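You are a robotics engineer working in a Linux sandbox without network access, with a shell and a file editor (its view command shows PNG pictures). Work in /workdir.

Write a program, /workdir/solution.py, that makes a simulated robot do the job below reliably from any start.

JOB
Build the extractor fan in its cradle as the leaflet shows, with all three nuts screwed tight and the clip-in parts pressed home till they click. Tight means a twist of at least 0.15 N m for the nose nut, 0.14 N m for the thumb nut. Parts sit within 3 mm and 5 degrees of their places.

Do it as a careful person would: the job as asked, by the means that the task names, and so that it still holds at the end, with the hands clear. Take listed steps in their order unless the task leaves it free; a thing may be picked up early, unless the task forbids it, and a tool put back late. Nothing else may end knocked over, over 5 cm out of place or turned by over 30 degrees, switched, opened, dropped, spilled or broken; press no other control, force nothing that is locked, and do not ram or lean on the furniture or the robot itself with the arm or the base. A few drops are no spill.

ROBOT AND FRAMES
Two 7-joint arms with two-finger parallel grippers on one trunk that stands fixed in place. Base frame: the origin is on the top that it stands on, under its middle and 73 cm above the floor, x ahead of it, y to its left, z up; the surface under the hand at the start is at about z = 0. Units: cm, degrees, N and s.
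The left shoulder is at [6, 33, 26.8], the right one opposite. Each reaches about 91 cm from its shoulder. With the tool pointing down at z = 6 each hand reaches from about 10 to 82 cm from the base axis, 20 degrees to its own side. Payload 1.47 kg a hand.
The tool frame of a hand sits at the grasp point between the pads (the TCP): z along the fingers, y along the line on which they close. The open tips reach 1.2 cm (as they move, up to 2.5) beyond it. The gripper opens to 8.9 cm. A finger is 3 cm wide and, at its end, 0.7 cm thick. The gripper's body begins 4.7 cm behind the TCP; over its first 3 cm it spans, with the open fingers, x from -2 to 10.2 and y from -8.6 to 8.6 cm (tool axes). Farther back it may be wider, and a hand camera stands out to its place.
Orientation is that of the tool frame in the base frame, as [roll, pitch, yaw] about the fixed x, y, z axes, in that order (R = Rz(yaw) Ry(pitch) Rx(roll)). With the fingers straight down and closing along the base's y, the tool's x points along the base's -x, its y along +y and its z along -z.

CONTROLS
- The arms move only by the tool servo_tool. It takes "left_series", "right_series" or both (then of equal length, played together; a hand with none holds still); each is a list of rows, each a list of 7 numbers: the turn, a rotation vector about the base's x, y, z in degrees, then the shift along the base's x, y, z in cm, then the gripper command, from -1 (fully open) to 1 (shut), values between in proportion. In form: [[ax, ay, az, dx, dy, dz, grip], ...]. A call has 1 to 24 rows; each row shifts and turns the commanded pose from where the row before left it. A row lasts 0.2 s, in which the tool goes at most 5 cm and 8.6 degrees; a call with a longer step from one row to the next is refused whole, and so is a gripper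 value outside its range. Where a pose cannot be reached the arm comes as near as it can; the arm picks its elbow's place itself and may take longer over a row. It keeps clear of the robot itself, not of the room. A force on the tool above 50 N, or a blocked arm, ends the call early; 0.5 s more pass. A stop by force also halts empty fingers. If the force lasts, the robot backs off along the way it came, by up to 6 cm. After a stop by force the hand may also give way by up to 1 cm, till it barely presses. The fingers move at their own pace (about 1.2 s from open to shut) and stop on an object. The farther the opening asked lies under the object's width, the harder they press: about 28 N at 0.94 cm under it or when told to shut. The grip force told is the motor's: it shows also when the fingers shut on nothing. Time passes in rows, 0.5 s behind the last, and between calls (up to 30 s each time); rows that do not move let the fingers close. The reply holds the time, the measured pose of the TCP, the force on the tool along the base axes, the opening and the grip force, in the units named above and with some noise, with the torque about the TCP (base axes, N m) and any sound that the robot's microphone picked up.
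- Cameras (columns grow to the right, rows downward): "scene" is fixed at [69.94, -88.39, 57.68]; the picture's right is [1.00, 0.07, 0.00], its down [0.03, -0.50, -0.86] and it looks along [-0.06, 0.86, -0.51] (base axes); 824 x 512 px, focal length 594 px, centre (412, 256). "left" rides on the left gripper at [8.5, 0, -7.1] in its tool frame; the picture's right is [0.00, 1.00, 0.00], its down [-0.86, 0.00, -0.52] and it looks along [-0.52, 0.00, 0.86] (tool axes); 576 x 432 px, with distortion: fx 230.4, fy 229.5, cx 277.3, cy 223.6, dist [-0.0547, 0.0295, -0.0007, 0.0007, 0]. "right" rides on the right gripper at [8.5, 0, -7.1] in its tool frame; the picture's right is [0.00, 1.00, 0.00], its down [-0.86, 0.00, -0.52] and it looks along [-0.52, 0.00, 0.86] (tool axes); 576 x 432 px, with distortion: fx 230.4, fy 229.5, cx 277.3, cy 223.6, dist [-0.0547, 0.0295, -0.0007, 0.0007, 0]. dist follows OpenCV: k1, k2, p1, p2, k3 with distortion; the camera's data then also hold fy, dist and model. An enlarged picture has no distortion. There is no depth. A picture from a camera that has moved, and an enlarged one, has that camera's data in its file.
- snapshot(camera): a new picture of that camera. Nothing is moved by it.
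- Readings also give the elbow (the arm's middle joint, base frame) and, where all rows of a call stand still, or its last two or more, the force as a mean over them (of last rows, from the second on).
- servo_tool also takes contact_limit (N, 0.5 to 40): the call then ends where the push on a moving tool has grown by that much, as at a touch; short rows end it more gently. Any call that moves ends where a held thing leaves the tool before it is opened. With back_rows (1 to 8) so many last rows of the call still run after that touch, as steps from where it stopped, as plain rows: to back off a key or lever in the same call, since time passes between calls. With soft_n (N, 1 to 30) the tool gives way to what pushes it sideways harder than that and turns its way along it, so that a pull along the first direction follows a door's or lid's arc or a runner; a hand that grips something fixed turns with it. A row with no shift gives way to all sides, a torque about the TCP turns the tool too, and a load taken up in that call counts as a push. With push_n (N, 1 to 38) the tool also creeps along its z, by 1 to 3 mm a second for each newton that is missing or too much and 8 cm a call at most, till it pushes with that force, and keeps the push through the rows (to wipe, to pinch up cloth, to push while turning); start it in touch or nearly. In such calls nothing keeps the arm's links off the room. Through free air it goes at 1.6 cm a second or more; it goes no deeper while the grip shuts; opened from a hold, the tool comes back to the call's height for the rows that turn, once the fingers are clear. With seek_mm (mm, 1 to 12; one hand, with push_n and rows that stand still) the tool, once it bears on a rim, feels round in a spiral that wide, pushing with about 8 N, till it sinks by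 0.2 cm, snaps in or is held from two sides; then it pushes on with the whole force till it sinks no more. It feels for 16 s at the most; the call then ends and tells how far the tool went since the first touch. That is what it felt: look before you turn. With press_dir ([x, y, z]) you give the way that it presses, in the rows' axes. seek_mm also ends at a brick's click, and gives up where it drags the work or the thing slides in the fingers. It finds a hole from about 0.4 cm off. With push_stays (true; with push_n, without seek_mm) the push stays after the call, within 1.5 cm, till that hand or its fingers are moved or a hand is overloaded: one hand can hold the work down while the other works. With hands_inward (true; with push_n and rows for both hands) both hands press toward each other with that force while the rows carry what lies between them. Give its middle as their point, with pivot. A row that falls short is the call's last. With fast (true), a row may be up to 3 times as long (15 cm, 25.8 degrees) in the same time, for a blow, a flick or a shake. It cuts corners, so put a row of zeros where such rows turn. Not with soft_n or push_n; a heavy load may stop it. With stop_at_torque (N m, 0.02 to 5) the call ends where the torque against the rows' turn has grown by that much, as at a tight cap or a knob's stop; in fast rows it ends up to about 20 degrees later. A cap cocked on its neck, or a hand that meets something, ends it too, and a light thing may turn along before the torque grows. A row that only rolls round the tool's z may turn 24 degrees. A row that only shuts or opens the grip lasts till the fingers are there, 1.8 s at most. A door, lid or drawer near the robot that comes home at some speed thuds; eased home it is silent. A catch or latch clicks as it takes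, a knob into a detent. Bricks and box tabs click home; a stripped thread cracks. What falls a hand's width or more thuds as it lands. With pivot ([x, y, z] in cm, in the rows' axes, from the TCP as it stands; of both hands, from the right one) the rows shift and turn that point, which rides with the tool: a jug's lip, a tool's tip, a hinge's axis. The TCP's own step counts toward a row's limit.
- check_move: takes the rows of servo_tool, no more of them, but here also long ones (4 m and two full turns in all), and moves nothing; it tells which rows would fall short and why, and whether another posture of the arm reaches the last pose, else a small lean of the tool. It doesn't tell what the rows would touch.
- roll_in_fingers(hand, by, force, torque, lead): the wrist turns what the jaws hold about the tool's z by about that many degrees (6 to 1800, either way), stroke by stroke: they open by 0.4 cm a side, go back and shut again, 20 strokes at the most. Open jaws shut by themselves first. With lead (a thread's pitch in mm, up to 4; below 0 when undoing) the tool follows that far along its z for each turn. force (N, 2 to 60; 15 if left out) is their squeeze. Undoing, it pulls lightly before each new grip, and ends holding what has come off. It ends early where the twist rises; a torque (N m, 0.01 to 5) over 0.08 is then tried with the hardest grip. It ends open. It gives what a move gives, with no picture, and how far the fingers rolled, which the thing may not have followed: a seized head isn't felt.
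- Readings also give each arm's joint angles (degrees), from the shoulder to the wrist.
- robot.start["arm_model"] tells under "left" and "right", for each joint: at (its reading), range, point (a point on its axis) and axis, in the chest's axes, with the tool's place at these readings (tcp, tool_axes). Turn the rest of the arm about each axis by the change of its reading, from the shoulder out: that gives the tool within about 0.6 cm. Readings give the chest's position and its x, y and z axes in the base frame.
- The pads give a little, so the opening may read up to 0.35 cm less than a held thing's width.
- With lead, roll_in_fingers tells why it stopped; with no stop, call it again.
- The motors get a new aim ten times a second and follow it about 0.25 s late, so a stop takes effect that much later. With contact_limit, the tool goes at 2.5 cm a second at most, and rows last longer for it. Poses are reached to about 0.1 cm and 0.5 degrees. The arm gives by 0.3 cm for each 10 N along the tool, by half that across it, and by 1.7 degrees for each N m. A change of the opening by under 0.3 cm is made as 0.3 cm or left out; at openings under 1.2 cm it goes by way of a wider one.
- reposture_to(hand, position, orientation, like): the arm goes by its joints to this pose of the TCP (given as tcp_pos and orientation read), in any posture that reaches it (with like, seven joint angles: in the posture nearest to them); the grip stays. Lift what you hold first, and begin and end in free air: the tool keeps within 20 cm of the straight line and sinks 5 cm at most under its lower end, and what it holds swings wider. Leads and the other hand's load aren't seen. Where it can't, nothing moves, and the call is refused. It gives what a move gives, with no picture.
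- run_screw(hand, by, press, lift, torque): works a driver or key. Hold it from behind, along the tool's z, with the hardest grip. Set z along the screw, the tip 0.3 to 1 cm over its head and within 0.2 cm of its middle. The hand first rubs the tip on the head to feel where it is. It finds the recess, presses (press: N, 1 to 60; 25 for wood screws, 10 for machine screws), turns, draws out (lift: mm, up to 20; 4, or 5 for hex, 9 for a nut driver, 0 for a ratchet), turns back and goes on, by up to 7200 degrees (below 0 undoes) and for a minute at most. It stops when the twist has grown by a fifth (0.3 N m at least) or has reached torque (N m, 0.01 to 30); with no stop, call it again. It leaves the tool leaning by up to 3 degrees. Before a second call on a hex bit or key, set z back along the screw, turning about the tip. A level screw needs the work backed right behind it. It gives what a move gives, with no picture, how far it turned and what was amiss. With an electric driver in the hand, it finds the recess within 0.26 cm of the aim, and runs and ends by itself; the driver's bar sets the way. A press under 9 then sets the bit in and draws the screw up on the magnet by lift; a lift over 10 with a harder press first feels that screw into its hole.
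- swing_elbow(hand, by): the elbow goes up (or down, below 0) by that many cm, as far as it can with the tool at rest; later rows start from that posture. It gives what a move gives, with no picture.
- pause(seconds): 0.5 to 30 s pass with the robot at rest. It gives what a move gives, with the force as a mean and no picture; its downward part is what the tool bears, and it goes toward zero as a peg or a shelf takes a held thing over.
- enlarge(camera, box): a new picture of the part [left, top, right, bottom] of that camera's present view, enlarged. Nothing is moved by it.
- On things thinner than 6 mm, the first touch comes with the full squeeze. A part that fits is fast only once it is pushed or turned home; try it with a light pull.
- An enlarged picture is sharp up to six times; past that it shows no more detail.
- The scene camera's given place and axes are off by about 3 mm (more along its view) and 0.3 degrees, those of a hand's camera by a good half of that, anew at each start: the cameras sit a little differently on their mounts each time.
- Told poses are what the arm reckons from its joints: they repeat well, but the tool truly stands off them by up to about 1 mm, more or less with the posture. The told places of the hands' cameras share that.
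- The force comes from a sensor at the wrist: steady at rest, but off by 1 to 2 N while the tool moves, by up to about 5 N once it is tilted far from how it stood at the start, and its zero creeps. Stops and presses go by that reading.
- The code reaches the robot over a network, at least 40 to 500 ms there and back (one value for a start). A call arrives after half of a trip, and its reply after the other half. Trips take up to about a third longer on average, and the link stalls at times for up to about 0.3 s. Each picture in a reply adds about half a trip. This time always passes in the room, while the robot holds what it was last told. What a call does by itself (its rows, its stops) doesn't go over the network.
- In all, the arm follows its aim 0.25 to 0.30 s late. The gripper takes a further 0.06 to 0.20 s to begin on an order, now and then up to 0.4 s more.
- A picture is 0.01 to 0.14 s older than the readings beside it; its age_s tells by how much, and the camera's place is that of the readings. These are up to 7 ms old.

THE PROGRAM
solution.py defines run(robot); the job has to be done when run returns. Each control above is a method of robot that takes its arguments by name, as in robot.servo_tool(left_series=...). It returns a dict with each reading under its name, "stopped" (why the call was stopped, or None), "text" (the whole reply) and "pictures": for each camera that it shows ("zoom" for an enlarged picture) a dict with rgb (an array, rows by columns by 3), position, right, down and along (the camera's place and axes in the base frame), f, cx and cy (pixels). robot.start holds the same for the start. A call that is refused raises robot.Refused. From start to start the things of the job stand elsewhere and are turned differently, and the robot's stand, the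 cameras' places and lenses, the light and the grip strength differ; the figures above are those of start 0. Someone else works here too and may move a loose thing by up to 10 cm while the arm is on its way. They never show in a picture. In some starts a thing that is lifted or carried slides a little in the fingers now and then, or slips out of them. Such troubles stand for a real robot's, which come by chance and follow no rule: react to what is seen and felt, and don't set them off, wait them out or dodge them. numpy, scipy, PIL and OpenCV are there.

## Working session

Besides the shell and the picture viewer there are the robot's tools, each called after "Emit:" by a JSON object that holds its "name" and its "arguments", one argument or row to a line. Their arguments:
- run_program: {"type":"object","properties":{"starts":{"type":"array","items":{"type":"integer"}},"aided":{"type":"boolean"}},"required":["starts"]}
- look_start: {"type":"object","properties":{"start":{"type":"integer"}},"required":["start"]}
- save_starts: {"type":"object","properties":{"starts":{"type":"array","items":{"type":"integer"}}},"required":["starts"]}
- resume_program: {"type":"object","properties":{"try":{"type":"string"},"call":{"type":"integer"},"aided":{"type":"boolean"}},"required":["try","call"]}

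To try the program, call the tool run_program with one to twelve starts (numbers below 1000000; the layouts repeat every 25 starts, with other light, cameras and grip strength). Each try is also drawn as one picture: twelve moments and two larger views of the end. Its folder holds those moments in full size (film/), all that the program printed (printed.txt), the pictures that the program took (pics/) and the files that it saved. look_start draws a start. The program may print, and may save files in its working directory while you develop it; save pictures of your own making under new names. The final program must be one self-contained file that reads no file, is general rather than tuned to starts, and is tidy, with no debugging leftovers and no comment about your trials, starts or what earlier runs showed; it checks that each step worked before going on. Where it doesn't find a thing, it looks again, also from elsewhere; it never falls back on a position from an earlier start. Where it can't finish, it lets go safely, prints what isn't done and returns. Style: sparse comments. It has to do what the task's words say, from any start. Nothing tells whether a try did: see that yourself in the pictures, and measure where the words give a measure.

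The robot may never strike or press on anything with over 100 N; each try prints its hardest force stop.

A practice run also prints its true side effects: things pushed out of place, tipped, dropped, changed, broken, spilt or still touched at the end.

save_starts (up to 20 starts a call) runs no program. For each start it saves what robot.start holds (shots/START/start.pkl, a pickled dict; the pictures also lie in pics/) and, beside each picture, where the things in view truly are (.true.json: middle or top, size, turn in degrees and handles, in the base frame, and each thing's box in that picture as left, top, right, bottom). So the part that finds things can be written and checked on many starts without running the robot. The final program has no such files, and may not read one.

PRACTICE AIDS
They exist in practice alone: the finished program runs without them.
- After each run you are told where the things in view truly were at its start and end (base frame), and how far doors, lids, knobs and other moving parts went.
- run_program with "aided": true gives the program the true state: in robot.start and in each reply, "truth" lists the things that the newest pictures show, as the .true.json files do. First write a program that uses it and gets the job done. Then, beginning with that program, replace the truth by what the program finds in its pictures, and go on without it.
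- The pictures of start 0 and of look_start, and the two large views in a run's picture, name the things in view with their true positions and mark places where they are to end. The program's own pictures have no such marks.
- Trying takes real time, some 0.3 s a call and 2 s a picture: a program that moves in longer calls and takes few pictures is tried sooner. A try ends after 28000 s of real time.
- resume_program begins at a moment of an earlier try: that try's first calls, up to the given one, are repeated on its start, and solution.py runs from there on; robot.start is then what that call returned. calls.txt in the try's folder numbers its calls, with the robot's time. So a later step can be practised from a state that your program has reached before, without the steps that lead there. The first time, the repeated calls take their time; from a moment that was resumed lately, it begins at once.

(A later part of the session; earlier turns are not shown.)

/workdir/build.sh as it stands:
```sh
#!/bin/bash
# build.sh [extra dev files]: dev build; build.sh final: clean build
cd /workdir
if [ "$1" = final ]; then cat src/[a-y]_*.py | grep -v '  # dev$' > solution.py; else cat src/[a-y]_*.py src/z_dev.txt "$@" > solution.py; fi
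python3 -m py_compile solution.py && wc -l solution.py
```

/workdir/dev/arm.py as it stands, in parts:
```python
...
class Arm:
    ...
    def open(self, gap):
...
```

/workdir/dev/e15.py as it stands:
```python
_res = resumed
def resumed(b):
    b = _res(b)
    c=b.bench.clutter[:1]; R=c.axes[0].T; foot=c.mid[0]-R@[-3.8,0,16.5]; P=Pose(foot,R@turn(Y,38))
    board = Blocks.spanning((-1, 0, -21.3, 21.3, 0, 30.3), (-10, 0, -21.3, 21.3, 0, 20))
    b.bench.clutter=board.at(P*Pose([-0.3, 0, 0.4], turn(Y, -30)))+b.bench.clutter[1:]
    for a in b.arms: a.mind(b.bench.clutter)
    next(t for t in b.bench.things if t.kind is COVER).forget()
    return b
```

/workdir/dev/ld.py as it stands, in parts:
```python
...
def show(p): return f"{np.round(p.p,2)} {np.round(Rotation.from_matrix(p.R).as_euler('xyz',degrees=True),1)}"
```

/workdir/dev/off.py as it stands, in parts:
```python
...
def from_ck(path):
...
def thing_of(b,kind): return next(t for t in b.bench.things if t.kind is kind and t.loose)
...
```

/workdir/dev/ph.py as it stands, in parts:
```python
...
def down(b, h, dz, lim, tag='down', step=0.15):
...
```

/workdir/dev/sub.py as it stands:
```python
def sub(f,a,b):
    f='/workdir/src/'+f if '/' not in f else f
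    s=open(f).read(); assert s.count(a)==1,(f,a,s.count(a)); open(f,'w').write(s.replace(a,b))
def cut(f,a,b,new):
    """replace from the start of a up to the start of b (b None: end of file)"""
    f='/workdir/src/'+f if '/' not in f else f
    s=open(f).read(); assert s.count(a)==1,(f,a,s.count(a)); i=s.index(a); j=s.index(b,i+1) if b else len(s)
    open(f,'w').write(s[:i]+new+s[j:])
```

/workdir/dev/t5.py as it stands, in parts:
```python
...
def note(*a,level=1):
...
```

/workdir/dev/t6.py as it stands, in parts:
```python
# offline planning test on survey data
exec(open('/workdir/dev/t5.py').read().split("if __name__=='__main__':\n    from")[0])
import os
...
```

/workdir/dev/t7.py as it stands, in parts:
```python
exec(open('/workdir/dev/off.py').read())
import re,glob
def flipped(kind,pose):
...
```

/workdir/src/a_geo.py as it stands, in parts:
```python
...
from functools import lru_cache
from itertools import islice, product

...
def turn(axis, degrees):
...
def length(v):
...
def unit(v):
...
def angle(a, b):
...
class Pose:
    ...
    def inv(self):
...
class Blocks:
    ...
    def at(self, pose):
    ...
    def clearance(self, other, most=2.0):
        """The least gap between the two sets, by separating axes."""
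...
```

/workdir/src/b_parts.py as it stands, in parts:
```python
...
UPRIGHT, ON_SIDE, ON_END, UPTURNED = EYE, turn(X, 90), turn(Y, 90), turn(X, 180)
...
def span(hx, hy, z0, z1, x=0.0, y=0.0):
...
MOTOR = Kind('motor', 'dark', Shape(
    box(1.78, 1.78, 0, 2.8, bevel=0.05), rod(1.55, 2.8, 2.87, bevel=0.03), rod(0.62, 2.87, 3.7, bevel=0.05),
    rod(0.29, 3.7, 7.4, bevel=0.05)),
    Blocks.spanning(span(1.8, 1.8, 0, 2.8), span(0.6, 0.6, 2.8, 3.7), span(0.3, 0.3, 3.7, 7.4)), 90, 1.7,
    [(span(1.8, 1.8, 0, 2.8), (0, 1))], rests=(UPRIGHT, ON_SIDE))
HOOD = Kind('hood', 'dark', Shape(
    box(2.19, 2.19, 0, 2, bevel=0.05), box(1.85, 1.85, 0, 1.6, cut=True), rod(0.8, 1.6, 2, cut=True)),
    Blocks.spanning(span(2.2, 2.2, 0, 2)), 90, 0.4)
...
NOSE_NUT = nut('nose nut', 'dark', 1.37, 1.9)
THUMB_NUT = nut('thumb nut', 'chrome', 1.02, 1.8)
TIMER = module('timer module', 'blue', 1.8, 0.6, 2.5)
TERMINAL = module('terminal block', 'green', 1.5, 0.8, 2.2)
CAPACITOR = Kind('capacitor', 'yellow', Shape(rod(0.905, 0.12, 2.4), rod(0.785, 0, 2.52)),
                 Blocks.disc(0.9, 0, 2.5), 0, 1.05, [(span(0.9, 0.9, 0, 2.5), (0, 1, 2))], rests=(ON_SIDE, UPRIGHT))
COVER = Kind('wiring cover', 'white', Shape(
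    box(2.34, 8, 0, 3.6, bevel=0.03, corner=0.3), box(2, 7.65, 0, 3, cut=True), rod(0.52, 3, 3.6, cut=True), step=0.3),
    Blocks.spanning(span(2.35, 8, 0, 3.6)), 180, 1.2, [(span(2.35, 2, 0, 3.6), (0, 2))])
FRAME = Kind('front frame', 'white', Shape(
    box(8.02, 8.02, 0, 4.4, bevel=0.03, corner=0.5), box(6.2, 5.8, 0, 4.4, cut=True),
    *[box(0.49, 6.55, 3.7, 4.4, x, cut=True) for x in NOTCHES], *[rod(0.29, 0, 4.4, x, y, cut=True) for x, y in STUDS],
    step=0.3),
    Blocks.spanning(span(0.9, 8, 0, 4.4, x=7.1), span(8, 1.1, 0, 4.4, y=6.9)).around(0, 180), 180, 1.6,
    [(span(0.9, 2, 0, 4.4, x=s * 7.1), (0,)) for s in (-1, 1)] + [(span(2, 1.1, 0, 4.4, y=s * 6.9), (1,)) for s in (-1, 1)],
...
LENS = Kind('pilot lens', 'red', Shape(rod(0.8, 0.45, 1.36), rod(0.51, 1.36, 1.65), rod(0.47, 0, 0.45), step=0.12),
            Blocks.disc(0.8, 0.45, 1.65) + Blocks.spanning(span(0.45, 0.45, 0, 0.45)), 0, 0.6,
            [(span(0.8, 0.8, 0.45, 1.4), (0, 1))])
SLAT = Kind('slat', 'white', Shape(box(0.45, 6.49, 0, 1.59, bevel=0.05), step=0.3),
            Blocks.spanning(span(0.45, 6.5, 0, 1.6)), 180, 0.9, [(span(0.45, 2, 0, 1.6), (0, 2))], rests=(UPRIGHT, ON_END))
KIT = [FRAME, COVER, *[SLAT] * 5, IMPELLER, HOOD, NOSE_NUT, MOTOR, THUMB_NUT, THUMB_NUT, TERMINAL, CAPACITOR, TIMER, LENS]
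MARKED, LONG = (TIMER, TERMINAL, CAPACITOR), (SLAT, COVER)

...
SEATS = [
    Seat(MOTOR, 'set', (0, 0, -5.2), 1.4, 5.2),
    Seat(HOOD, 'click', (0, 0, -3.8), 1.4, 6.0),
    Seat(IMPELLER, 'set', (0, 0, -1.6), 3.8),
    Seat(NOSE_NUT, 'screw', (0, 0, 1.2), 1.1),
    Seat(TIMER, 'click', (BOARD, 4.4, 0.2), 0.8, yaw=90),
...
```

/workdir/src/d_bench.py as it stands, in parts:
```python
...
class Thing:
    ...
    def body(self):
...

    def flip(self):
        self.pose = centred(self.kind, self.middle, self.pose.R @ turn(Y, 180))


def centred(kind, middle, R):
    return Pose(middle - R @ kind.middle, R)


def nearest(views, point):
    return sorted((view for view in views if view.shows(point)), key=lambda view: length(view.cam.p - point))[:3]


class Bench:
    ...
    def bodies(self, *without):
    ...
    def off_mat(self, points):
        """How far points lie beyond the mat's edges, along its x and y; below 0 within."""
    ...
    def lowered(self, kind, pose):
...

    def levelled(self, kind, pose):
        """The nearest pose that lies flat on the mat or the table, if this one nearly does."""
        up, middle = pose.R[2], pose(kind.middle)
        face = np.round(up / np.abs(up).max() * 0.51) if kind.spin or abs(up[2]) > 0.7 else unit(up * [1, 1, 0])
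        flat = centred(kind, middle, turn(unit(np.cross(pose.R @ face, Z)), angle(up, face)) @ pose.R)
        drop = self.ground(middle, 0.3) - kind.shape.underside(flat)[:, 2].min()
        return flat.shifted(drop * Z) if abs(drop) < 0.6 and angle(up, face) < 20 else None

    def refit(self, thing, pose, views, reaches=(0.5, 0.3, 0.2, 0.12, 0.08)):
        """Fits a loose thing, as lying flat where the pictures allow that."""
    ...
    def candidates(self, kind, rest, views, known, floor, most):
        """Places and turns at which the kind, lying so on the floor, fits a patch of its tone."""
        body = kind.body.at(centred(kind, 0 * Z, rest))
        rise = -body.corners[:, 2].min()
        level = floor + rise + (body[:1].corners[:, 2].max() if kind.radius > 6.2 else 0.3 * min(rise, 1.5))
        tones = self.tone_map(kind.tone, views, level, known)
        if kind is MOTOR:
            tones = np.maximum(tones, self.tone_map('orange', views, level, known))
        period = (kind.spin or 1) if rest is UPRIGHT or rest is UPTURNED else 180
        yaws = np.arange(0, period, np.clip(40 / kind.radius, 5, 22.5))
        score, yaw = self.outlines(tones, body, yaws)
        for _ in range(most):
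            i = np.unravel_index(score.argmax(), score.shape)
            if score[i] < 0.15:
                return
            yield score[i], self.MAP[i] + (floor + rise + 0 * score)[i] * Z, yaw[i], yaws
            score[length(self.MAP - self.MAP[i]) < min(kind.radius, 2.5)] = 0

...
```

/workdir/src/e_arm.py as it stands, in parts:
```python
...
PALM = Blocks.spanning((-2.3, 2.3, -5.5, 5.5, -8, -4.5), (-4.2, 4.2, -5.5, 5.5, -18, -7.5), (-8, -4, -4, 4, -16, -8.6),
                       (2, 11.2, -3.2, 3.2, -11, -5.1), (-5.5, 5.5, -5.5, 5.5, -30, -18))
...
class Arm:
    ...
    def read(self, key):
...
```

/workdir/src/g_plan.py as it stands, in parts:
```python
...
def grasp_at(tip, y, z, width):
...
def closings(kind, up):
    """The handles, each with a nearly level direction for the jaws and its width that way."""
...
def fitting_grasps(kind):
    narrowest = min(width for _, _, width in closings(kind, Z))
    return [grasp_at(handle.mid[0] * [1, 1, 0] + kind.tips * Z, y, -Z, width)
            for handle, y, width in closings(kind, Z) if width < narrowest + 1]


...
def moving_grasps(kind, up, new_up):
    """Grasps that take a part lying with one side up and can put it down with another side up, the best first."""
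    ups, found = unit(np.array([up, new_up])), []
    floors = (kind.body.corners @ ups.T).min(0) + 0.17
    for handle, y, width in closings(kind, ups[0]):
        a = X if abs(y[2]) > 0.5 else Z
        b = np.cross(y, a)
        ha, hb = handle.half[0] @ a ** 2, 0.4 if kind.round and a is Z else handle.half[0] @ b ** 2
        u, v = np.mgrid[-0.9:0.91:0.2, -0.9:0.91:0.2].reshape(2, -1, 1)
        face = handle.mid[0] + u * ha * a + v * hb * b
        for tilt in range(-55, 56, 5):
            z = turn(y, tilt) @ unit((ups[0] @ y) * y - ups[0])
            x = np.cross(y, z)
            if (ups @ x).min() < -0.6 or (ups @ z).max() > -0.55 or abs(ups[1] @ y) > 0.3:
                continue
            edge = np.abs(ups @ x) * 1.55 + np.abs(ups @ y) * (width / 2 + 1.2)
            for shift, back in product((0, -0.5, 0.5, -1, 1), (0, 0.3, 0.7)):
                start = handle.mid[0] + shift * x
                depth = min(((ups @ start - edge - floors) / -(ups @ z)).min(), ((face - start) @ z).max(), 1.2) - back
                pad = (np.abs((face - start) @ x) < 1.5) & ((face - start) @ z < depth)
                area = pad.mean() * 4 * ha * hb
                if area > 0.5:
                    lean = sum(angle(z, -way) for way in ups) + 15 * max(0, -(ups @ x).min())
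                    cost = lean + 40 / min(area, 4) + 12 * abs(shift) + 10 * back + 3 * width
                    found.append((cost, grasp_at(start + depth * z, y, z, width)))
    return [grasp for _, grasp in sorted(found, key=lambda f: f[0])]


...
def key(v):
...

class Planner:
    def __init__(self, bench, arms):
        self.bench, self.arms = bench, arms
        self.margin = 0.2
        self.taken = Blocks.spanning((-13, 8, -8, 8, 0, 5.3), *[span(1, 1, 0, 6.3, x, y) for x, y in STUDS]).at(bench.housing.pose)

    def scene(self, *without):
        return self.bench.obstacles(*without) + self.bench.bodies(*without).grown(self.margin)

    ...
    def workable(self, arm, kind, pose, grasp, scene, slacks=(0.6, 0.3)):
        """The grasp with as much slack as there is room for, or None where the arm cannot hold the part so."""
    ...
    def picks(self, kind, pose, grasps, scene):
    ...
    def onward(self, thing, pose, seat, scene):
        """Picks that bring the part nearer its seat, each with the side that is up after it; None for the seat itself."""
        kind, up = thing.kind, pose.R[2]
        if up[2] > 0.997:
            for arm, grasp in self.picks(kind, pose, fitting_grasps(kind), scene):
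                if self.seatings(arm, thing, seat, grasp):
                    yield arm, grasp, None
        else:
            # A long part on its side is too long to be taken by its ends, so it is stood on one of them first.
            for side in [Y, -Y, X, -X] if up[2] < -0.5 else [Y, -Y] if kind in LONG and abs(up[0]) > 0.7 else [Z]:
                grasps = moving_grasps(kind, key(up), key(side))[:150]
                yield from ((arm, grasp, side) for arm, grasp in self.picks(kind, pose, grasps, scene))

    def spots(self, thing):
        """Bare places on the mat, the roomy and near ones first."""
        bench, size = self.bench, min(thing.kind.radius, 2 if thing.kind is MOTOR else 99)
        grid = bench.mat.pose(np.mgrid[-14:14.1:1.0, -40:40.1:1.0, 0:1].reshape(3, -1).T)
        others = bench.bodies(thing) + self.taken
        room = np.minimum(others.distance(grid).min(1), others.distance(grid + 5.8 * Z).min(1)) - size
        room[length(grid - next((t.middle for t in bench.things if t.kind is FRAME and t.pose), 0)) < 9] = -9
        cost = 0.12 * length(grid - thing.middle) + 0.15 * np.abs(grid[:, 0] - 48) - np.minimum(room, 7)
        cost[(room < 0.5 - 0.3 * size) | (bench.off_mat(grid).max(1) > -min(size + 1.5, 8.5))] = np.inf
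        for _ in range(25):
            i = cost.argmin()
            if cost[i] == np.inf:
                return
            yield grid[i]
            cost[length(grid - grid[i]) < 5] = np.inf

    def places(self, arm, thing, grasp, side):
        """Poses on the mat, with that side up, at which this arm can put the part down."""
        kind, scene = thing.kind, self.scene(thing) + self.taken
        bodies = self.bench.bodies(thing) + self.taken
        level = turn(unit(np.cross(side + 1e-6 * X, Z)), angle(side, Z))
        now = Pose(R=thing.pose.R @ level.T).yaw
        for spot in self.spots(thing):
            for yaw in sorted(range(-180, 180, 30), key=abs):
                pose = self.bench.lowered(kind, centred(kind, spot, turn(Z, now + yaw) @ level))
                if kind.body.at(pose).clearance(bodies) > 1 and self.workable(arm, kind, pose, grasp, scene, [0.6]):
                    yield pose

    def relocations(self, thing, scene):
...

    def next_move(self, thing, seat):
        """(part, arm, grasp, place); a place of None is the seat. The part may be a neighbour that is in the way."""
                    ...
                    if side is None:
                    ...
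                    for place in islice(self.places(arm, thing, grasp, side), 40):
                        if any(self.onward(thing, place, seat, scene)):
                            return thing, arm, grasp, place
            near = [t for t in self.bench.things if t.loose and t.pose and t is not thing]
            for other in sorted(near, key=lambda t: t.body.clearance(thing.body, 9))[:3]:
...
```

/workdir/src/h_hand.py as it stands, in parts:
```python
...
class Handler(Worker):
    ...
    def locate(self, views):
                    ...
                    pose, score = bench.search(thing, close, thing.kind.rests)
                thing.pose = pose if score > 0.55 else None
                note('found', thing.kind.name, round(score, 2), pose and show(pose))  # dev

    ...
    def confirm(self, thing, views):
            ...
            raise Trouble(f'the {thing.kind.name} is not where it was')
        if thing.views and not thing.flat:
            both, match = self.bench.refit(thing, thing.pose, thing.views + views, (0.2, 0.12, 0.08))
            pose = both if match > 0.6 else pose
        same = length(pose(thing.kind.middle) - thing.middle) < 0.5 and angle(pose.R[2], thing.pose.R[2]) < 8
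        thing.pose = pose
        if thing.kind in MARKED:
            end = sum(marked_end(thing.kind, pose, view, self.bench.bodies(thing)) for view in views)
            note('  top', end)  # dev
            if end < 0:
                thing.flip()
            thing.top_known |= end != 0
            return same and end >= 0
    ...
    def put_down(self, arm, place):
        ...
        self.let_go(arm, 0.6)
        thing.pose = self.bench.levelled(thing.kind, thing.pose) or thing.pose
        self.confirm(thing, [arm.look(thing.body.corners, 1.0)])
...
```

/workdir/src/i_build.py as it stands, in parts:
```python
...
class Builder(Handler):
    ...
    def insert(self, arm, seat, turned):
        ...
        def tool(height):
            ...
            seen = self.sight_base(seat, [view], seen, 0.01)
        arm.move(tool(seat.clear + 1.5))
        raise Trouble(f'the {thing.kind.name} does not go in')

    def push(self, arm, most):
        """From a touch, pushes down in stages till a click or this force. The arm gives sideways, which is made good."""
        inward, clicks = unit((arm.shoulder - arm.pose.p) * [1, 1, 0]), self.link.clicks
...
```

```bash
cd /workdir && python3 - <<'EOF'
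exec(open('/workdir/dev/sub.py').read())
cut('h_hand.py','''        if thing.views and not thing.flat:''','''        thing.pose = pose
        if thing.kind in MARKED:''','''        if thing.views and not thing.flat:
            both, better = self.bench.refit(thing, thing.pose, thing.views + views, (0.2, 0.12, 0.08))
            pose = both if better > 0.6 else pose
        if thing.kind in (HOOD, COVER, LENS):
            other, better = self.bench.refit(thing, flipped(thing.kind, pose), views)
            note('  flipped', round(better, 2))  # dev
            pose = other if better > match + (0.1 if thing.last_seen is None else 0.03) else pose
        same = length(pose(thing.kind.middle) - thing.middle) < 0.5 and angle(pose.R[2], thing.pose.R[2]) < 8
''')
sub('h_hand.py','''            if end < 0:
                thing.flip()
''','''            if end < 0:
                thing.pose = flipped(thing.kind, pose)
''')
sub('h_hand.py','''            thing.flip()
        return same''','''            thing.pose = flipped(SLAT, pose)
        return same''')
cut('d_bench.py','''
    def flip(self):''','''

def centred''','')
sub('d_bench.py','''def nearest(views''','''def flipped(kind, pose):
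    return centred(kind, pose(kind.middle), pose.R @ turn(Y, 180))


def nearest(views''')
sub('d_bench.py','''        period = (kind.spin or 1) if rest is UPRIGHT or rest is UPTURNED else 180
''','''        period = (kind.spin or 1) if abs(rest[2, 2]) > 0.5 else 180 if kind in MARKED + LONG else 360
''')
sub('b_parts.py','''180, 1.2, [(span(2.35, 2, 0, 3.6), (0, 2))])''','''180, 1.2, [(span(2.35, 2, 0, 3.6, y=y), (0, 2)) for y in (0, -5.7, 5.7)],
    rests=(UPRIGHT, ON_END, UPTURNED))''')
sub('g_plan.py','''            for handle, y, width in closings(kind, Z) if width < narrowest + 1]''','''            for handle, y, width in closings(kind, Z) if width < narrowest + 1 and (kind is FRAME or not handle.mid[0, 1])]''')
EOF
sed -n '/def forget/,/def nearest/p' src/d_bench.py; ./build.sh; cat > dev/t8.py <<'EOF'
exec(open('/workdir/dev/off.py').read())
cv2.setNumThreads(1)
def one(job):
    n,rest,seed=job
    rng=np.random.default_rng(seed)
    b=from_ck(f'024_start33/ck{n:02d}.pkl'); seat=SEATS[n]; t=thing_of(b,seat.kind); R={'up':UPRIGHT,'side':ON_SIDE,'end':ON_END,'down':UPTURNED}[rest]
    while True:
        spot=b.bench.mat.pose([rng.uniform(-13,13),rng.uniform(-38,38),0])
        p=b.bench.lowered(t.kind,centred(t.kind,spot,turn(Z,rng.uniform(0,360))@R))
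        if t.kind.body.at(p).clearance(b.bench.bodies(t))>0.5: break
    t.pose=p; out=[]; t0=time.time(); m0=np.round(t.middle)
    for k in range(7):
        move=b.planner.next_move(t,seat)
        if not move: out.append('FAIL'); break
        part,arm,grasp,place=move
        if place is None: out.append('seat'); break
        out.append(f"{'' if part is t else '('+part.kind.name+')'}{arm.side[0]}{round(angle((part.pose*grasp.hold).R[:,2],-Z))}>{np.round(place.R[2]).astype(int).tolist()}".replace(' ','')); part.pose=place
    return f"{t.kind.name:14s}{rest:5s}{m0} {time.time()-t0:4.0f}s "+' '.join(out)
if __name__=='__main__':
    from multiprocessing import Pool
    J=[(0,'side'),(1,'side'),(1,'down'),(3,'side'),(3,'down'),(4,'end'),(4,'down'),(5,'down'),(6,'down'),(7,'end'),(7,'down'),(9,'side'),(9,'down'),(11,'side'),(11,'down'),(13,'end')]
    if len(sys.argv)>1: J=[j for j in J if str(j[0]) in sys.argv[1:]]
    with Pool(2) as p:
        for r in p.imap(one,[(n,r,s+10*n) for n,r in J for s in range(3)]): print(r,flush=True)
EOF
timeout 550 python3 dev/t8.py
```

```text
    def forget(self):
        self.last_seen = self.middle if self.pose else self.last_seen
        self.pose, self.top_known, self.views = None, False, []


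def centred(kind, middle, R):
    return Pose(middle - R @ kind.middle, R)


def flipped(kind, pose):
    return centred(kind, pose(kind.middle), pose.R @ turn(Y, 180))


def nearest(views, point):
1740 solution.py
motor         side [41. 16.  3.]    0s l35>[0,0,1] seat
motor         side [41. 12.  3.]    1s (thumbnut)l0>[0,0,1] l0>[0,1,0] l35>[0,0,1] seat
motor         side [ 45. -41.   3.]    0s r0>[0,1,0] r35>[0,0,1] seat
hood          side [44. -7.  3.]    1s FAIL
hood          side [44. -8.  3.]    1s FAIL
hood          side [ 47. -31.   3.]    0s r35>[0,0,1] seat
hood          down [44. -7.  2.]    1s FAIL
hood          down [44. -8.  2.]    1s FAIL
hood          down [ 47. -31.   2.]    0s r0>[0,0,-1] r35>[0,-1,0] l35>[0,0,1] seat
nose nut      side [56. 14.  3.]    4s (thumbnut)l0>[0,0,1] FAIL
nose nut      side [ 64. -40.   3.]    5s (terminalblock)r0>[0,1,0] (capacitor)r0>[0,1,0] FAIL
nose nut      side [49.  7.  3.]    3s (thumbnut)l0>[0,0,1] FAIL
nose nut      down [56. 14.  2.]    6s (thumbnut)l0>[0,0,1] FAIL
nose nut      down [ 64. -40.   2.]    7s (terminalblock)r0>[0,1,0] (capacitor)r0>[0,1,0] FAIL
nose nut      down [49.  7.  2.]    6s (thumbnut)l0>[0,0,1] FAIL
timer module  end  [59.  7.  3.]    0s r0>[-1,0,0] l35>[0,0,1] seat
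timer module  end  [65. 13.  3.]    0s l0>[-1,0,0] l35>[0,0,1] seat
timer module  end  [57. 17.  3.]    0s r55>[0,0,1] seat
timer module  down [59.  7.  2.]    0s l0>[0,0,-1] r35>[-1,0,0] l35>[0,0,1] seat
timer module  down [65. 13.  2.]    0s l35>[1,0,0] l35>[0,0,1] seat
timer module  down [46. -3.  2.]    1s FAIL
capacitor     down [61. 18.  2.]    3s l0>[0,0,-1] l0>[0,0,-1] l0>[0,0,-1] l0>[0,0,-1] l0>[0,0,-1] l0>[0,0,-1] l0>[0,0,-1]
capacitor     down [61. 10.  2.]    1s l0>[0,0,-1] r55>[1,0,0] l35>[0,0,1] seat
capacitor     down [40. -4.  2.]    4s r0>[0,0,-1] r0>[0,0,-1] r0>[0,0,-1] r0>[0,0,-1] r0>[0,0,-1] r0>[0,0,-1] r0>[0,0,-1]
terminal blockdown [ 49. -43.   2.]    0s r35>[0,1,0] r35>[0,0,1] seat
terminal blockdown [50. 13.  2.]    0s l0>[0,0,-1] r35>[-1,0,0] l35>[0,0,1] seat
terminal blockdown [56. 11.  2.]    0s l0>[0,0,-1] r35>[-1,0,0] l35>[0,0,1] seat
wiring cover  end  [50. 10.  4.]    2s l35>[0,-1,0] l0>[0,-1,0] l0>[0,-1,0] l0>[0,-1,0] l0>[0,-1,0] l0>[0,-1,0] l0>[0,-1,0]
wiring cover  end  [ 58. -41.   4.]    2s r55>[0,1,0] l0>[0,1,0] l0>[0,1,0] l0>[0,1,0] l0>[0,1,0] l0>[0,1,0] l0>[0,1,0]
wiring cover  end  [ 62. -45.   4.]    2s (frontframe)r0>[0,0,1] r0>[-1,0,0] r35>[0,-1,0] r55>[0,0,1] seat
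wiring cover  down [50. 10.  3.]    2s l35>[0,1,0] l0>[0,1,0] l0>[0,1,0] l0>[0,1,0] l0>[0,1,0] l0>[0,1,0] l0>[0,1,0]
wiring cover  down [ 58. -41.   3.]    2s r35>[0,-1,0] l0>[0,-1,0] l0>[0,-1,0] l0>[0,-1,0] l0>[0,-1,0] l0>[0,-1,0] l0>[0,-1,0]
wiring cover  down [ 62. -45.   3.]    2s (frontframe)r0>[0,0,1] r0>[0,0,-1] r35>[0,1,0] r0>[0,1,0] r0>[0,1,0] r0>[0,1,0] r0>[0,1,0]
thumb nut     side [50.  6.  2.]    2s FAIL
thumb nut     side [48. 18.  2.]    4s (slat)l0>[0,0,1] (slat)l0>[0,0,1] FAIL
thumb nut     side [ 56. -40.   2.]    1s FAIL
thumb nut     down [50.  6.  2.]    2s FAIL
thumb nut     down [48. 18.  2.]    5s (slat)l0>[0,0,1] (slat)l0>[0,0,1] (slat)l0>[0,0,1] FAIL
thumb nut     down [ 56. -40.   2.]    2s FAIL
pilot lens    side [64. -6.  2.]    0s FAIL
pilot lens    side [ 44. -33.   2.]    1s FAIL
pilot lens    side [43. 19.  2.]    4s (slat)l0>[0,0,1] (slat)l0>[0,0,1] FAIL
pilot lens    down [64. -6.  2.]    1s FAIL
pilot lens    down [ 44. -33.   2.]    1s FAIL
pilot lens    down [43. 19.  2.]    4s (slat)l0>[0,0,1] (slat)l0>[0,0,1] FAIL
slat          end  [ 52. -40.   2.]    0s r35>[0,1,0] r35>[0,0,1] seat
slat          end  [ 44. -39.   2.]    0s r35>[0,1,0] r35>[0,0,1] seat
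slat          end  [44. 16.  2.]    0s l35>[0,1,0] r35>[0,0,1] seat
```

```bash
cd /workdir && python3 - <<'EOF'
exec(open('/workdir/dev/sub.py').read())
cut('g_plan.py','''            # A long part on its side''','''    def spots''','''            # A long part on its side is too long to be taken by its ends, so it is stood on one of them first.
            sides = [Y, -Y, X, -X] if up[2] < -0.5 else [Y, -Y] if kind in LONG and abs(up[0]) > 0.7 else [Z]
            # A finger is too wide to turn a squat part all the way, so that is put down leaning and settles by itself.
            for lean, side in product((0, 15, 24) if kind.round else (0,), sides):
                side = turn(unit(np.cross(side, up)), min(lean, angle(side, up))) @ side
                grasps = moving_grasps(kind, key(up), key(side))[:150]
                yield from ((arm, grasp, side) for arm, grasp in self.picks(kind, pose, grasps, scene))

''')
sub('g_plan.py','''                if area > 0.5:
                    lean = sum(angle(z, -way) for way in ups) + 15 * max(0, -(ups @ x).min())
                    cost = lean + 40 / min(area, 4) + 12 * abs(shift) + 10 * back + 3 * width
                    found.append((cost, grasp_at(start + depth * z, y, z, width)))
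''','''                grasp = grasp_at(start + depth * z, y, z, width)
                if area > min(0.5, 2 * ha * hb) and (kind.radius < 4 or PALM.at(grasp.hold).clearance(kind.body) > 0.05):
                    lean = sum(angle(z, -way) for way in ups) + 15 * max(0, -(ups @ x).min())
                    found.append((lean + 40 / min(area, 4) + 12 * abs(shift) + 10 * back + 3 * width, grasp))
''')
sub('g_plan.py','''                        if any(self.onward(thing, place, seat, scene)):''','''                        if any(self.onward(thing, self.bench.levelled(thing.kind, place), seat, scene)):''')
sub('d_bench.py','abs(drop) < 0.6 and angle(up, face) < 20','abs(drop) < 0.6 and angle(up, face) < lean')
sub('d_bench.py','def levelled(self, kind, pose):','def levelled(self, kind, pose, lean=20):')
sub('g_plan.py','self.bench.levelled(thing.kind, place), seat','self.bench.levelled(thing.kind, place, 35) or place, seat')
sub('h_hand.py','self.bench.levelled(thing.kind, thing.pose) or','self.bench.levelled(thing.kind, thing.pose, 35) or')
sub('/workdir/dev/t8.py','part.pose=place','part.pose=b.bench.levelled(part.kind,place,35) or place')
sub('/workdir/dev/t8.py','b.bench.bodies(t))>0.5','b.bench.bodies(t)+b.planner.taken.at(Pose(-6*Z)))>1.5')
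sub('/workdir/dev/t8.py','np.round(place.R[2]).astype(int).tolist()','np.round(place.R[2],1).tolist()')
EOF
./build.sh; timeout 570 python3 dev/t8.py 1 3 5 7 9 11 | sed 's/\.0\b//g; s/-0\([],]\)/0\1/g'
```

```text
1743 solution.py
hood          side [65. 17.  3.]    0s l0>[0,1,0] l55>[0,0,1] seat
hood          side [ 46. -43.   3.]    1s r35>[0,0,1] seat
hood          side [ 47. -31.   3.]    0s r35>[0,0,1] seat
hood          down [65. 17.  2.]    0s l35>[0,-1,0] l35>[0,0,1] seat
hood          down [ 46. -43.   2.]    1s r35>[-1,0,0] l35>[0,0,1] seat
hood          down [ 48. -29.   2.]    1s r0>[0,0,-1] r35>[0,1,0] l35>[0,0,1] seat
nose nut      side [56. 14.  3.]    1s l10>[0,0.4,0.9] seat
nose nut      side [52.  6.  3.]    1s l0>[0,1,0] l30>[0,0.4,0.9] seat
nose nut      side [49.  7.  3.]    0s l5>[0,1,0] r30>[0,0.4,0.9] seat
nose nut      down [45. 17.  2.]    1s l20>[0,1,-0.3] r20>[0,0.3,1] seat
nose nut      down [52.  6.  2.]    1s l20>[0,-1,-0.3] l30>[0,-0.4,0.9] seat
nose nut      down [49.  7.  2.]    0s l20>[0,-1,-0.3] l25>[0,-0.3,1] seat
capacitor     down [50.  8.  2.]    1s r45>[0,-1,-0.3] l35>[0,0,1] seat
capacitor     down [61. 10.  2.]    1s r35>[1,0,0] l15>[0.4,0,0.9] seat
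capacitor     down [ 51. -44.   2.]    0s r35>[-1,0,0] r15>[-0.4,0,0.9] seat
wiring cover  end  [50. 10.  4.]    2s l35>[0,-1,0] l0>[0,-1,0] l0>[0,-1,0] l0>[0,-1,0] l0>[0,-1,0] l0>[0,-1,0] l0>[0,-1,0]
wiring cover  end  [ 58. -45.   4.]    2s r35>[0,1,0] l0>[0,1,0] l0>[0,1,0] l0>[0,1,0] l0>[0,1,0] l0>[0,1,0] l0>[0,1,0]
wiring cover  end  [ 62. -45.   4.]    1s (frontframe)r0>[0,0,1] r0>[-1,0,0] r35>[0,-1,0] r55>[0,0,1] seat
wiring cover  down [ 46. -45.   3.]    2s r35>[0,-1,0] l0>[0,-1,0] l0>[0,-1,0] l0>[0,-1,0] l0>[0,-1,0] l0>[0,-1,0] l0>[0,-1,0]
wiring cover  down [43.  6.  3.]    3s (thumbnut)l0>[0,0,1] l0>[0,0,-1] l35>[0,1,0] l0>[0,1,0] l0>[0,1,0] l0>[0,1,0] l0>[0,1,0]
wiring cover  down [ 62. -45.   3.]    2s (frontframe)r0>[0,0,1] r0>[0,0,-1] r35>[0,1,0] r0>[0,1,0] r0>[0,1,0] r0>[0,1,0] r0>[0,1,0]
thumb nut     side [50.  6.  2.]    0s l50>[0,0.3,1] seat
thumb nut     side [48. 18.  2.]    0s l25>[0,0.3,1] seat
thumb nut     side [ 56. -40.   2.]    0s r25>[0,0.3,1] seat
thumb nut     down [50.  6.  2.]    3s l5>[0,0,-1] r20>[1,0,-0.3] l25>[0.3,0,1] seat
thumb nut     down [48. 18.  2.]    1s l20>[1,0,-0.3] r25>[0.3,0,1] seat
thumb nut     down [ 56. -40.   2.]    0s r50>[1,0,-0.3] r25>[0.3,0,1] seat
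pilot lens    side [ 53. -27.   2.]    1s r10>[0,0.4,0.9] seat
pilot lens    side [ 44. -33.   2.]    0s r10>[0,0.4,0.9] seat
pilot lens    side [ 41. -40.   2.]    0s r10>[0,0.4,0.9] seat
pilot lens    down [ 53. -27.   2.]    1s r10>[0,0.9,-0.4] r10>[0,0.4,0.9] seat
pilot lens    down [ 44. -33.   2.]    1s r10>[0,0.9,-0.4] r10>[0,0.4,0.9] seat
pilot lens    down [43. 19.  2.]    0s l10>[0,0.9,-0.4] l10>[0,0.4,0.9] seat
```

```bash
cd /workdir && python3 - <<'EOF'
exec(open('/workdir/dev/sub.py').read())
sub('g_plan.py','(0, 15, 24) if kind.round else (0,)','(0, 15, 24) if kind in SQUAT else (0,)')
sub('b_parts.py','MARKED, LONG = (TIMER, TERMINAL, CAPACITOR), (SLAT, COVER)','MARKED, LONG, SQUAT = (TIMER, TERMINAL, CAPACITOR), (SLAT, COVER), (NOSE_NUT, THUMB_NUT, LENS)')
EOF
./build.sh; cat > /tmp/a.py <<'EOF'
exec(open('/workdir/dev/off.py').read())
b=from_ck('024_start33/ck07.pkl'); seat=SEATS[7]; t=thing_of(b,COVER)
t.pose=b.bench.lowered(COVER,centred(COVER,np.array([50,10,0.]),ON_END))
P=b.planner
for k in range(2):
    part,arm,grasp,place=P.next_move(t,seat); part.pose=place; print(show(place))
scene=P.scene(t)
G=moving_grasps(COVER,key(t.pose.R[2]),key(Z)); print(len(G))
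for arm,grasp,side in islice(P.onward(t,t.pose,seat,scene),8):
    pl=list(islice(P.places(arm,t,grasp,side),40))
    print(arm.side,np.round(grasp.hold.p,1),np.round(grasp.hold.R[:,2],2),np.round(grasp.hold.R[:,0],2),len(pl),sum(any(P.onward(t,p,seat,scene)) for p in pl), len(list(P.spots(t))))
print(list(P.spots(t)))
EOF
python3 /tmp/a.py
```

```text
1743 solution.py
[51.39  9.51  9.19] [90. -0. 90.]
[51.39  9.51  9.19] [90. -0. 90.]
55
left [0.  7.1 2.7] [ 0.   -0.82 -0.57] [ 0.   -0.57  0.82] 0 0 1
left [0.  7.3 2.9] [ 0.   -0.82 -0.57] [ 0.   -0.57  0.82] 0 0 1
left [0.  7.9 2.7] [ 0.   -0.82 -0.57] [ 0.   -0.57  0.82] 0 0 1
left [0.  6.3 2.8] [ 0.   -0.82 -0.57] [ 0.   -0.57  0.82] 0 0 1
left [0.  1.9 3.2] [ 0.   -0.82 -0.57] [ 0.   -0.57  0.82] 0 0 1
left [0.  0.8 3. ] [ 0.   -0.82 -0.57] [ 0.   -0.57  0.82] 0 0 1
left [0.  6.5 3. ] [ 0.   -0.82 -0.57] [ 0.   -0.57  0.82] 0 0 1
left [0.  0.3 3.2] [ 0.   -0.82 -0.57] [ 0.   -0.57  0.82] 0 0 1
[array([53.19,  9.51,  1.19])]
```

```bash
cd /workdir && python3 - <<'EOF'
exec(open('/workdir/dev/sub.py').read())
sub('g_plan.py','min(thing.kind.radius, 2 if thing.kind is MOTOR else 99)','2.5 if thing.kind in (MOTOR, *LONG) else thing.kind.radius')
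sub('g_plan.py','''                if kind.body.at(pose).clearance(bodies) > 1 and self.workable(arm, kind, pose, grasp, scene, [0.6]):
''','''                body = kind.body.at(pose)
                if self.bench.off_mat(body.corners).max() < -0.3 and body.clearance(bodies) > 1 and \\
                        self.workable(arm, kind, pose, grasp, scene, [0.6]):
''')
EOF
./build.sh; timeout 570 python3 dev/t8.py 0 5 7 13 | sed 's/\.0\b//g; s/-0\([],]\)/0\1/g'; sed -n 1,200p dev/t6.py
```

```text
1745 solution.py
motor         side [41. 16.  3.]    0s l35>[0,0,1] seat
motor         side [ 48. -45.   3.]    1s r0>[0,1,0] r35>[0,0,1] seat
motor         side [ 45. -41.   3.]    0s r0>[0,1,0] r35>[0,0,1] seat
capacitor     down [50.  8.  2.]    2s l0>[0,0,-1] l0>[0,0,-1] l0>[0,0,-1] l0>[0,0,-1] l0>[0,0,-1] l0>[0,0,-1] l0>[0,0,-1]
capacitor     down [61. 10.  2.]    2s l0>[0,0,-1] r55>[1,0,0] l35>[0,0,1] seat
capacitor     down [ 51. -44.   2.]    0s r35>[-1,0,0] l35>[0,0,1] seat
wiring cover  end  [50. 10.  4.]    4s l35>[0,-1,0] l0>[0,-1,0] l0>[0,-1,0] l0>[0,-1,0] l0>[0,-1,0] l0>[0,-1,0] l0>[0,-1,0]
wiring cover  end  [ 58. -45.   4.]    2s r35>[0,1,0] r35>[0,0,1] seat
wiring cover  end  [ 62. -45.   4.]    1s r0>[-1,0,0] r35>[0,-1,0] r55>[0,0,1] seat
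wiring cover  down [ 46. -45.   3.]    0s r35>[0,-1,0] r55>[0,0,1] seat
wiring cover  down [43.  6.  3.]    0s l0>[0,0,-1] r55>[0,-1,0] r55>[0,0,1] seat
wiring cover  down [ 62. -45.   3.]    1s r0>[0,0,-1] r35>[0,1,0] r35>[0,0,1] seat
slat          end  [ 52. -40.   2.]    1s r35>[0,1,0] r35>[0,0,1] seat
slat          end  [ 44. -39.   2.]    1s r35>[0,1,0] r35>[0,0,1] seat
slat          end  [44. 16.  2.]    0s l35>[0,1,0] l35>[0,0,1] seat
# offline planning test on survey data
exec(open('/workdir/dev/t5.py').read().split("if __name__=='__main__':\n    from")[0])
import os
class FakeRobot:
    def __init__(self,s): self.start=pickle.load(open(f'/workdir/shots/{s}/start.pkl','rb'))
def plan(s):
    b,V=load(s); f=f'/workdir/dev/poses{s}.pkl'
    if not os.path.exists(f):
        for th in b.things: th.pose,_=b.search(th,V,th.kind.rests[:1+(th.kind is SLAT)])
        pickle.dump([(t.pose.p,t.pose.R) for t in b.things],open(f,'wb'))
    for t,p in zip(b.things,pickle.load(open(f,'rb'))): t.pose=Pose(*p)
    b.find_clutter(V); w=Worker(FakeRobot(s)); w.bench=b; P=Planner(b,w.arms); out=[f'leaflet {b.clutter.mid[0]} {len(b.clutter.mid)}']
    for seat in SEATS:
        t0=time.time(); th=min((t for t in b.things if t.kind is seat.kind and t.loose),key=lambda t:round(t.pose.tilt/10))
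        if seat.kind is COVER:
            for t in b.things:
                if t.loose and t.kind not in (COVER,FRAME) and P.hemmed_in(t):
                    m=P.aside(t,P.taken); out.append(f'early {t.kind.name} {m and m[3].p}')
                    if m: t.pose=m[3]
        if th.kind in MARKED and FLIP: th.flip()
        line=''
        for k in range(6):
            m=P.next_move(th,seat)
            if m is None: line+=' STUCK'; break
            t,arm,g,place=m; tool=t.pose*g.hold
            line+=f" {arm.side[0]}{'' if t is th else '['+t.kind.name+']'}{angle(tool.R[:,2],-Z):.0f}{'*' if g.slack<.5 else ''}{'!' if P.margin<.1 else ''}"
            if place is None: break
            line+=f"/{angle((place*g.hold).R[:,2],-Z):.0f}@{place.p[0]:.0f},{place.p[1]:.0f}"
            t.pose=place
        th.pose=b.base(seat).pose*seat.pose; th.loose=False
        dt=time.time()-t0
        if line not in (' l0',' r0') or dt>3: out.append(f'{seat.kind.name[:5]}{line}'+(f' ({dt:.0f}s)' if dt>3 else ''))
    return f'{s}: '+' | '.join(out)
FLIP='-f' in sys.argv
if __name__=='__main__':
    from multiprocessing import Pool
    cv2.setNumThreads(1)
    with Pool(2) as p:
        for r in p.imap(plan,[int(a) for a in sys.argv[1:] if a.isdigit()]): print(r,flush=True)
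```

```bash
cd /workdir && cat > /tmp/a.py <<'EOF'
exec(open('/workdir/dev/off.py').read())
for n,R,p in ((5,UPTURNED,[50,8,0.]),(7,ON_END,[50,10,0.])):
    b=from_ck(f'024_start33/ck{n:02d}.pkl'); seat=SEATS[n]; t=thing_of(b,seat.kind)
    t.pose=b.bench.lowered(t.kind,centred(t.kind,np.array(p),R))
    P=b.planner
    for k in range(2):
        part,arm,grasp,place=P.next_move(t,seat); part.pose=place; print(show(place))
    scene=P.scene(t)
    for i,(arm,grasp,side) in enumerate(P.onward(t,t.pose,seat,scene)):
        if i>6 and i%8: continue
        if i>70: break
        pl=list(islice(P.places(arm,t,grasp,side),40))
        print(i,arm.side,np.round(side),np.round(grasp.hold.p,1),np.round(grasp.hold.R[:,2],2),np.round(grasp.hold.R[:,1],2),len(pl),sum(any(P.onward(t,p,seat,scene)) for p in pl), len(list(P.spots(t))))
EOF
python3 /tmp/a.py
```

```text
[51.94  9.51  2.1 ] [-0. 90.  0.]
[53.19  9.51  1.19] [   0.    0. -150.]<sys>:0: UserWarning: Gimbal lock detected. Setting third angle to zero since it is not possible to uniquely determine all angles.
Traceback (most recent call last):
  File "/tmp/a.py", line 12, in <module>
    pl=list(islice(P.places(arm,t,grasp,side),40))
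  File "<string>", line 1215, in places
TypeError: unsupported operand type(s) for +: 'NoneType' and 'float'
```

```bash
cd /workdir && cat > /tmp/a.py <<'EOF'
src=open('/workdir/dev/t8.py').read().split("if __name__")[0].replace('''    return f"{t.kind''','''    P=b.planner; scene=P.scene(t); print(show(t.pose))
    for i,(arm,grasp,side) in enumerate(P.onward(t,t.pose,seat,scene)):
        if i>6 and i%8: continue
        if i>60 or side is None: break
        pl=list(islice(P.places(arm,t,grasp,side),40))
        print(i,arm.side,np.round(side),np.round(grasp.hold.p,1),np.round(grasp.hold.R[:,2],2),np.round(grasp.hold.R[:,1],2),len(pl),sum(any(P.onward(t,p,seat,scene)) for p in pl), len(list(P.spots(t))))
    return f"{t.kind''').replace('range(7)','range(3)')
exec(src)
print(one((5,'down',50))); print(one((7,'end',70)))
EOF
python3 /tmp/a.py 2>&1 | grep -v Warn
```

```text
[53.19  9.51  3.71] [180.   -0.   22.1]
0 left [1. 0. 0.] [ 2.  -0.  -0.7] [-0.57  0.    0.82] [0. 1. 0.] 1 0 25
1 left [1. 0. 0.] [ 2.  -0.  -0.7] [-0.57  0.    0.82] [0. 1. 0.] 1 0 25
capacitor     down [50.  8.  2.]    1s l0>[0.0,0.0,-1.0] l0>[0.0,0.0,-1.0] l0>[0.0,0.0,-1.0]
[53.98  7.89  9.19] [-90.  -0.  26.]
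0 left [0. 0. 1.] [ 0.  -0.8  2.9] [ 0.    0.57 -0.82] [-1. -0. -0.] 0 0 25
1 left [0. 0. 1.] [ 0.  -6.5  2.9] [ 0.    0.57 -0.82] [-1. -0. -0.] 1 0 25
2 left [0. 0. 1.] [ 0.  -7.1  2.7] [ 0.    0.82 -0.57] [1. 0. 0.] 0 0 25
3 left [0. 0. 1.] [ 0.  -1.   3.2] [ 0.    0.57 -0.82] [-1. -0. -0.] 0 0 25
4 left [0. 0. 1.] [ 0.  -6.7  3.2] [ 0.    0.57 -0.82] [-1. -0. -0.] 1 0 25
5 left [0. 0. 1.] [ 0.  -7.3  2.9] [ 0.    0.82 -0.57] [1. 0. 0.] 0 0 25
6 left [0. 0. 1.] [ 0.  -0.2  3. ] [ 0.    0.57 -0.82] [-1. -0. -0.] 0 0 25
8 left [0. 0. 1.] [ 0.  -5.9  3. ] [ 0.    0.57 -0.82] [-1. -0. -0.] 1 0 25
16 right [0. 0. 1.] [ 0.  -1.9  3.2] [ 0.    0.82 -0.57] [1. 0. 0.] 7 7 25
24 left [0. 0. 1.] [ 0.  -8.2  2.9] [ 0.    0.82 -0.57] [1. 0. 0.] 0 0 25
32 left [0. 0. 1.] [ 0.  -6.   3.2] [ 0.    0.82 -0.57] [1. 0. 0.] 0 0 25
40 left [0. 0. 1.] [ 0.  -2.8  3.2] [ 0.    0.82 -0.57] [1. 0. 0.] 0 0 25
48 right [0. 0. 1.] [ 0.  -0.6  3.4] [ 0.    0.82 -0.57] [1. 0. 0.] 7 7 25
56 left [0. 0. 1.] [ 0.  -2.4  3.5] [ 0.    0.57 -0.82] [-1. -0. -0.] 0 0 25
wiring cover  end  [50. 10.  4.]    4s l35>[0.0,-1.0,0.0] l0>[0.0,-1.0,0.0] l0>[0.0,-1.0,0.0]
```

```bash
cd /workdir && python3 - <<'EOF'
exec(open('/workdir/dev/sub.py').read())
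cut('g_plan.py','    def next_move(self','''            near = [t for t''','''    def advance(self, thing, pose, seat, scene):
        """(arm, grasp, place) for a move from this pose to the seat, or to a place from which the part gets on."""
        for arm, grasp, side in some(self.onward(thing, pose, seat, scene)):
            if side is None:
                return arm, grasp, None
            for place in islice(self.places(arm, thing, grasp, side), 40):
                if any(self.onward(thing, self.bench.levelled(thing.kind, place, 35) or place, seat, scene)):
                    return arm, grasp, place
        return None

    def next_move(self, thing, seat):
        """(part, arm, grasp, place); a place of None is the seat. The part may be a neighbour that is in the way."""
        for self.margin in (0.25, 0.05):
            scene = self.scene(thing)
            if move := self.advance(thing, thing.pose, seat, scene):
                return thing, *move
            for arm, grasp, side in some(self.relocations(thing, scene)):
                for place in islice(self.places(arm, thing, grasp, side), 60):
                    if self.advance(thing, place, seat, scene):
                        return thing, arm, grasp, place
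''')
sub('g_plan.py','''class Planner:''','''def some(options):
    """The first few, and then a sample of the rest."""
    return chain(islice(options, 4), islice(options, 0, 64, 8))


class Planner:''')
sub('a_geo.py','import islice, product','import chain, islice, product')
EOF
./build.sh; timeout 570 python3 dev/t8.py 5 7 9 | sed 's/\.0\b//g; s/-0\([],]\)/0\1/g' | cut -c1-120
```

```text
1759 solution.py
capacitor     down [50.  8.  2.]    4s l0>[0,0,-1] r55>[1,0,0] l35>[0,0,1] seat
capacitor     down [61. 10.  2.]    1s l0>[0,0,-1] r55>[1,0,0] l35>[0,0,1] seat
capacitor     down [ 51. -44.   2.]    0s r35>[-1,0,0] l35>[0,0,1] seat
wiring cover  end  [50. 10.  4.]    1s l35>[0,-1,0] r35>[0,0,1] seat
wiring cover  end  [ 58. -45.   4.]    0s r35>[0,1,0] r35>[0,0,1] seat
wiring cover  end  [ 62. -45.   4.]    1s r0>[-1,0,0] r35>[0,-1,0] r55>[0,0,1] seat
wiring cover  down [ 46. -45.   3.]    0s r35>[0,-1,0] r55>[0,0,1] seat
wiring cover  down [43.  6.  3.]    1s l0>[0,0,-1] r55>[0,-1,0] r55>[0,0,1] seat
wiring cover  down [ 62. -45.   3.]    1s r0>[0,0,-1] r35>[0,1,0] r35>[0,0,1] seat
thumb nut     side [50.  6.  2.]    0s l50>[0,0.3,1] seat
thumb nut     side [48. 18.  2.]    0s l25>[0,0.3,1] seat
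thumb nut     side [ 56. -40.   2.]    0s r25>[0,0.3,1] seat
thumb nut     down [50.  6.  2.]    1s l15>[0,0.9,-0.4] l25>[0,0.3,1] seat
thumb nut     down [48. 18.  2.]    0s l20>[1,0,-0.3] r25>[0.3,0,1] seat
thumb nut     down [ 56. -40.   2.]    0s r50>[1,0,-0.3] r25>[0.3,0,1] seat
```

```bash
cd /workdir && sed -i 's/if th.kind in MARKED and FLIP: th.flip()/if th.kind in MARKED and FLIP: th.pose=flipped(th.kind,th.pose)/; s/w.bench=b; P=/w.bench=b; [a.mind(b.clutter) for a in w.arms]; P=/' dev/t6.py && timeout 570 python3 dev/t6.py 0 1 2 3 4 5 6 7 8 9 10 11 | cut -c1-420
```

```text
0: leaflet [ 23.44 -10.11  13.27] 8 | timer r10/10@55,10 r55/35@48,11 l0 | capac r0/0@46,-46 r35/55@53,-47 r0 | termi l0/0@49,11 r35/55@52,15 l0 | thumb l0/0@48,11 r0 | slat l0*/0@48,14 l0 | slat l35/55@49,30 r35/55@48,30 l0
1: leaflet [24.22 -6.03 13.27] 9 | motor r0/29@42,11 l0 | impel r5/8@47,11 l0 | timer r5/5@55,-43 r55/35@49,-46 r0 | capac l0/0@49,10 r35/55@53,9 l0 | termi r0/0@44,-45 r35/55@55,-45 r0 | thumb l0/0@48,12 r0 | pilot r0/0@47,-34 r0 | slat l0* | slat l35/55@47,24 l35/55@47,14 l0
2: leaflet [25.94 -1.75 13.26] 8 | motor l1/23@61,8 l0 | timer r0/0@51,-44 r55/35@51,-45 r0 | capac r35/55@54,-46 r0 | termi r10/33@61,-45 r55/35@60,-45 r0 | thumb l0/0@48,13 r0 | slat l35/55@49,30 r35/55@52,27 l0
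3: leaflet [23.96 -0.58 13.27] 9 | timer r20/20@65,-45 r55/35@54,-46 r0 | capac r0/0@52,-44 r35/55@53,-45 r0 | termi r0/0@46,-45 r35/55@53,-45 r0 | thumb l0/0@48,12 r0
4: leaflet [20.7   2.93 13.27] 9 | timer r0/0@60,-44 r55/35@47,-45 r0 | capac r55*/35@46,-46 r0 | termi r35/55@60,-45 r0
5: leaflet [23.47 -3.03 13.27] 9 | motor l0/31@52,7 l0 | timer r0/0@58,-45 r55/35@57,-46 r0 | capac r0/0@56,-45 r35/55@56,-47 r0 | termi r35/42@41,-46 r0 | thumb l0/0@48,12 r0 | slat l35/55@48,30 l35/55@48,15 l0
6: leaflet [26.2  -9.82 13.27] 9 | motor r0/23@54,7 l0 | timer r5/5@59,-39 r55/35@45,-46 r0 | capac r0/0@44,-47 r35/55@61,-47 r0 | termi r5/5@45,-44 r35/55@61,-46 r0 | thumb l0/0@48,11 r0
7: leaflet [ 25.19 -12.75  13.26] 9 | impel r10/0@56,10 l0 | timer r0/0@63,-44 r55/35@62,-46 r0 | capac r35/55@49,-47 r0 | termi r35/55@53,-46 r0
8: leaflet [23.7  -4.46 13.26] 9 | impel r13/1@53,9 l0 | timer r0/0@55,10 r55/35@53,9 l0 | capac r0/0@47,-46 r35/55@53,-46 r0 | termi r0/0@47,-46 r35/55@53,-46 r0 | early pilot lens [ 48.29 -46.53   1.19] | thumb l0/0@48,12 r0
9: leaflet [ 25.69 -13.89  13.26] 9 | motor l13/19@64,18 l0 | timer r[capacitor]0*/0@59,-47 r0/0@49,-43 r55/35@44,-46 r0 | capac r0/0@60,-45 r35/55@60,-46 r0 | termi r35/55@53,-45 r0 | thumb l0/0@48,13 r0
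10: leaflet [21.95 -7.43 13.27] 9 | impel r11/2@44,4 l0 | timer r0/0@56,-50 r55/35@55,-51 r0 | capac r0/0@39,-51 r35/55@55,-52 r0 | termi r0/0@43,-49 r35/55@55,-51 r0
11: leaflet [24.95 -5.43 13.27] 8 | motor l0/24@54,9 l0 | nose  l5/37@48,11 l0 | timer r18/19@50,-44 r55/35@49,-45 r0 | capac r0/0@49,-45 r35/55@49,-46 r0 | termi r0/0@46,-45 r35/55@52,-44 r0 | thumb l0/0@48,13 r0 | slat l35/55@47,31 l35/55@53,26 l0
```

```bash
cd /workdir && python3 - <<'EOF'
exec(open('/workdir/dev/sub.py').read())
sub('i_build.py','''        arm.move(tool(seat.clear + 1.5))
''','''        arm.move(tool(seat.clear + 1.5))
        if seat.fix == 'screw' and thing.last_seen is not None:
            # A nut looks much the same from both ends, and this one may have landed upside down.
            arm.grasp.hold = flipped(thing.kind, arm.carried).inv() * arm.pose
''')
EOF
echo '{"resume": "/workdir/runs/024_start29/ck07.pkl", "only": [7,8,11,12,13]}' > dev/cfg.json; ./build.sh dev/e15.py
```

```text
1771 solution.py
```

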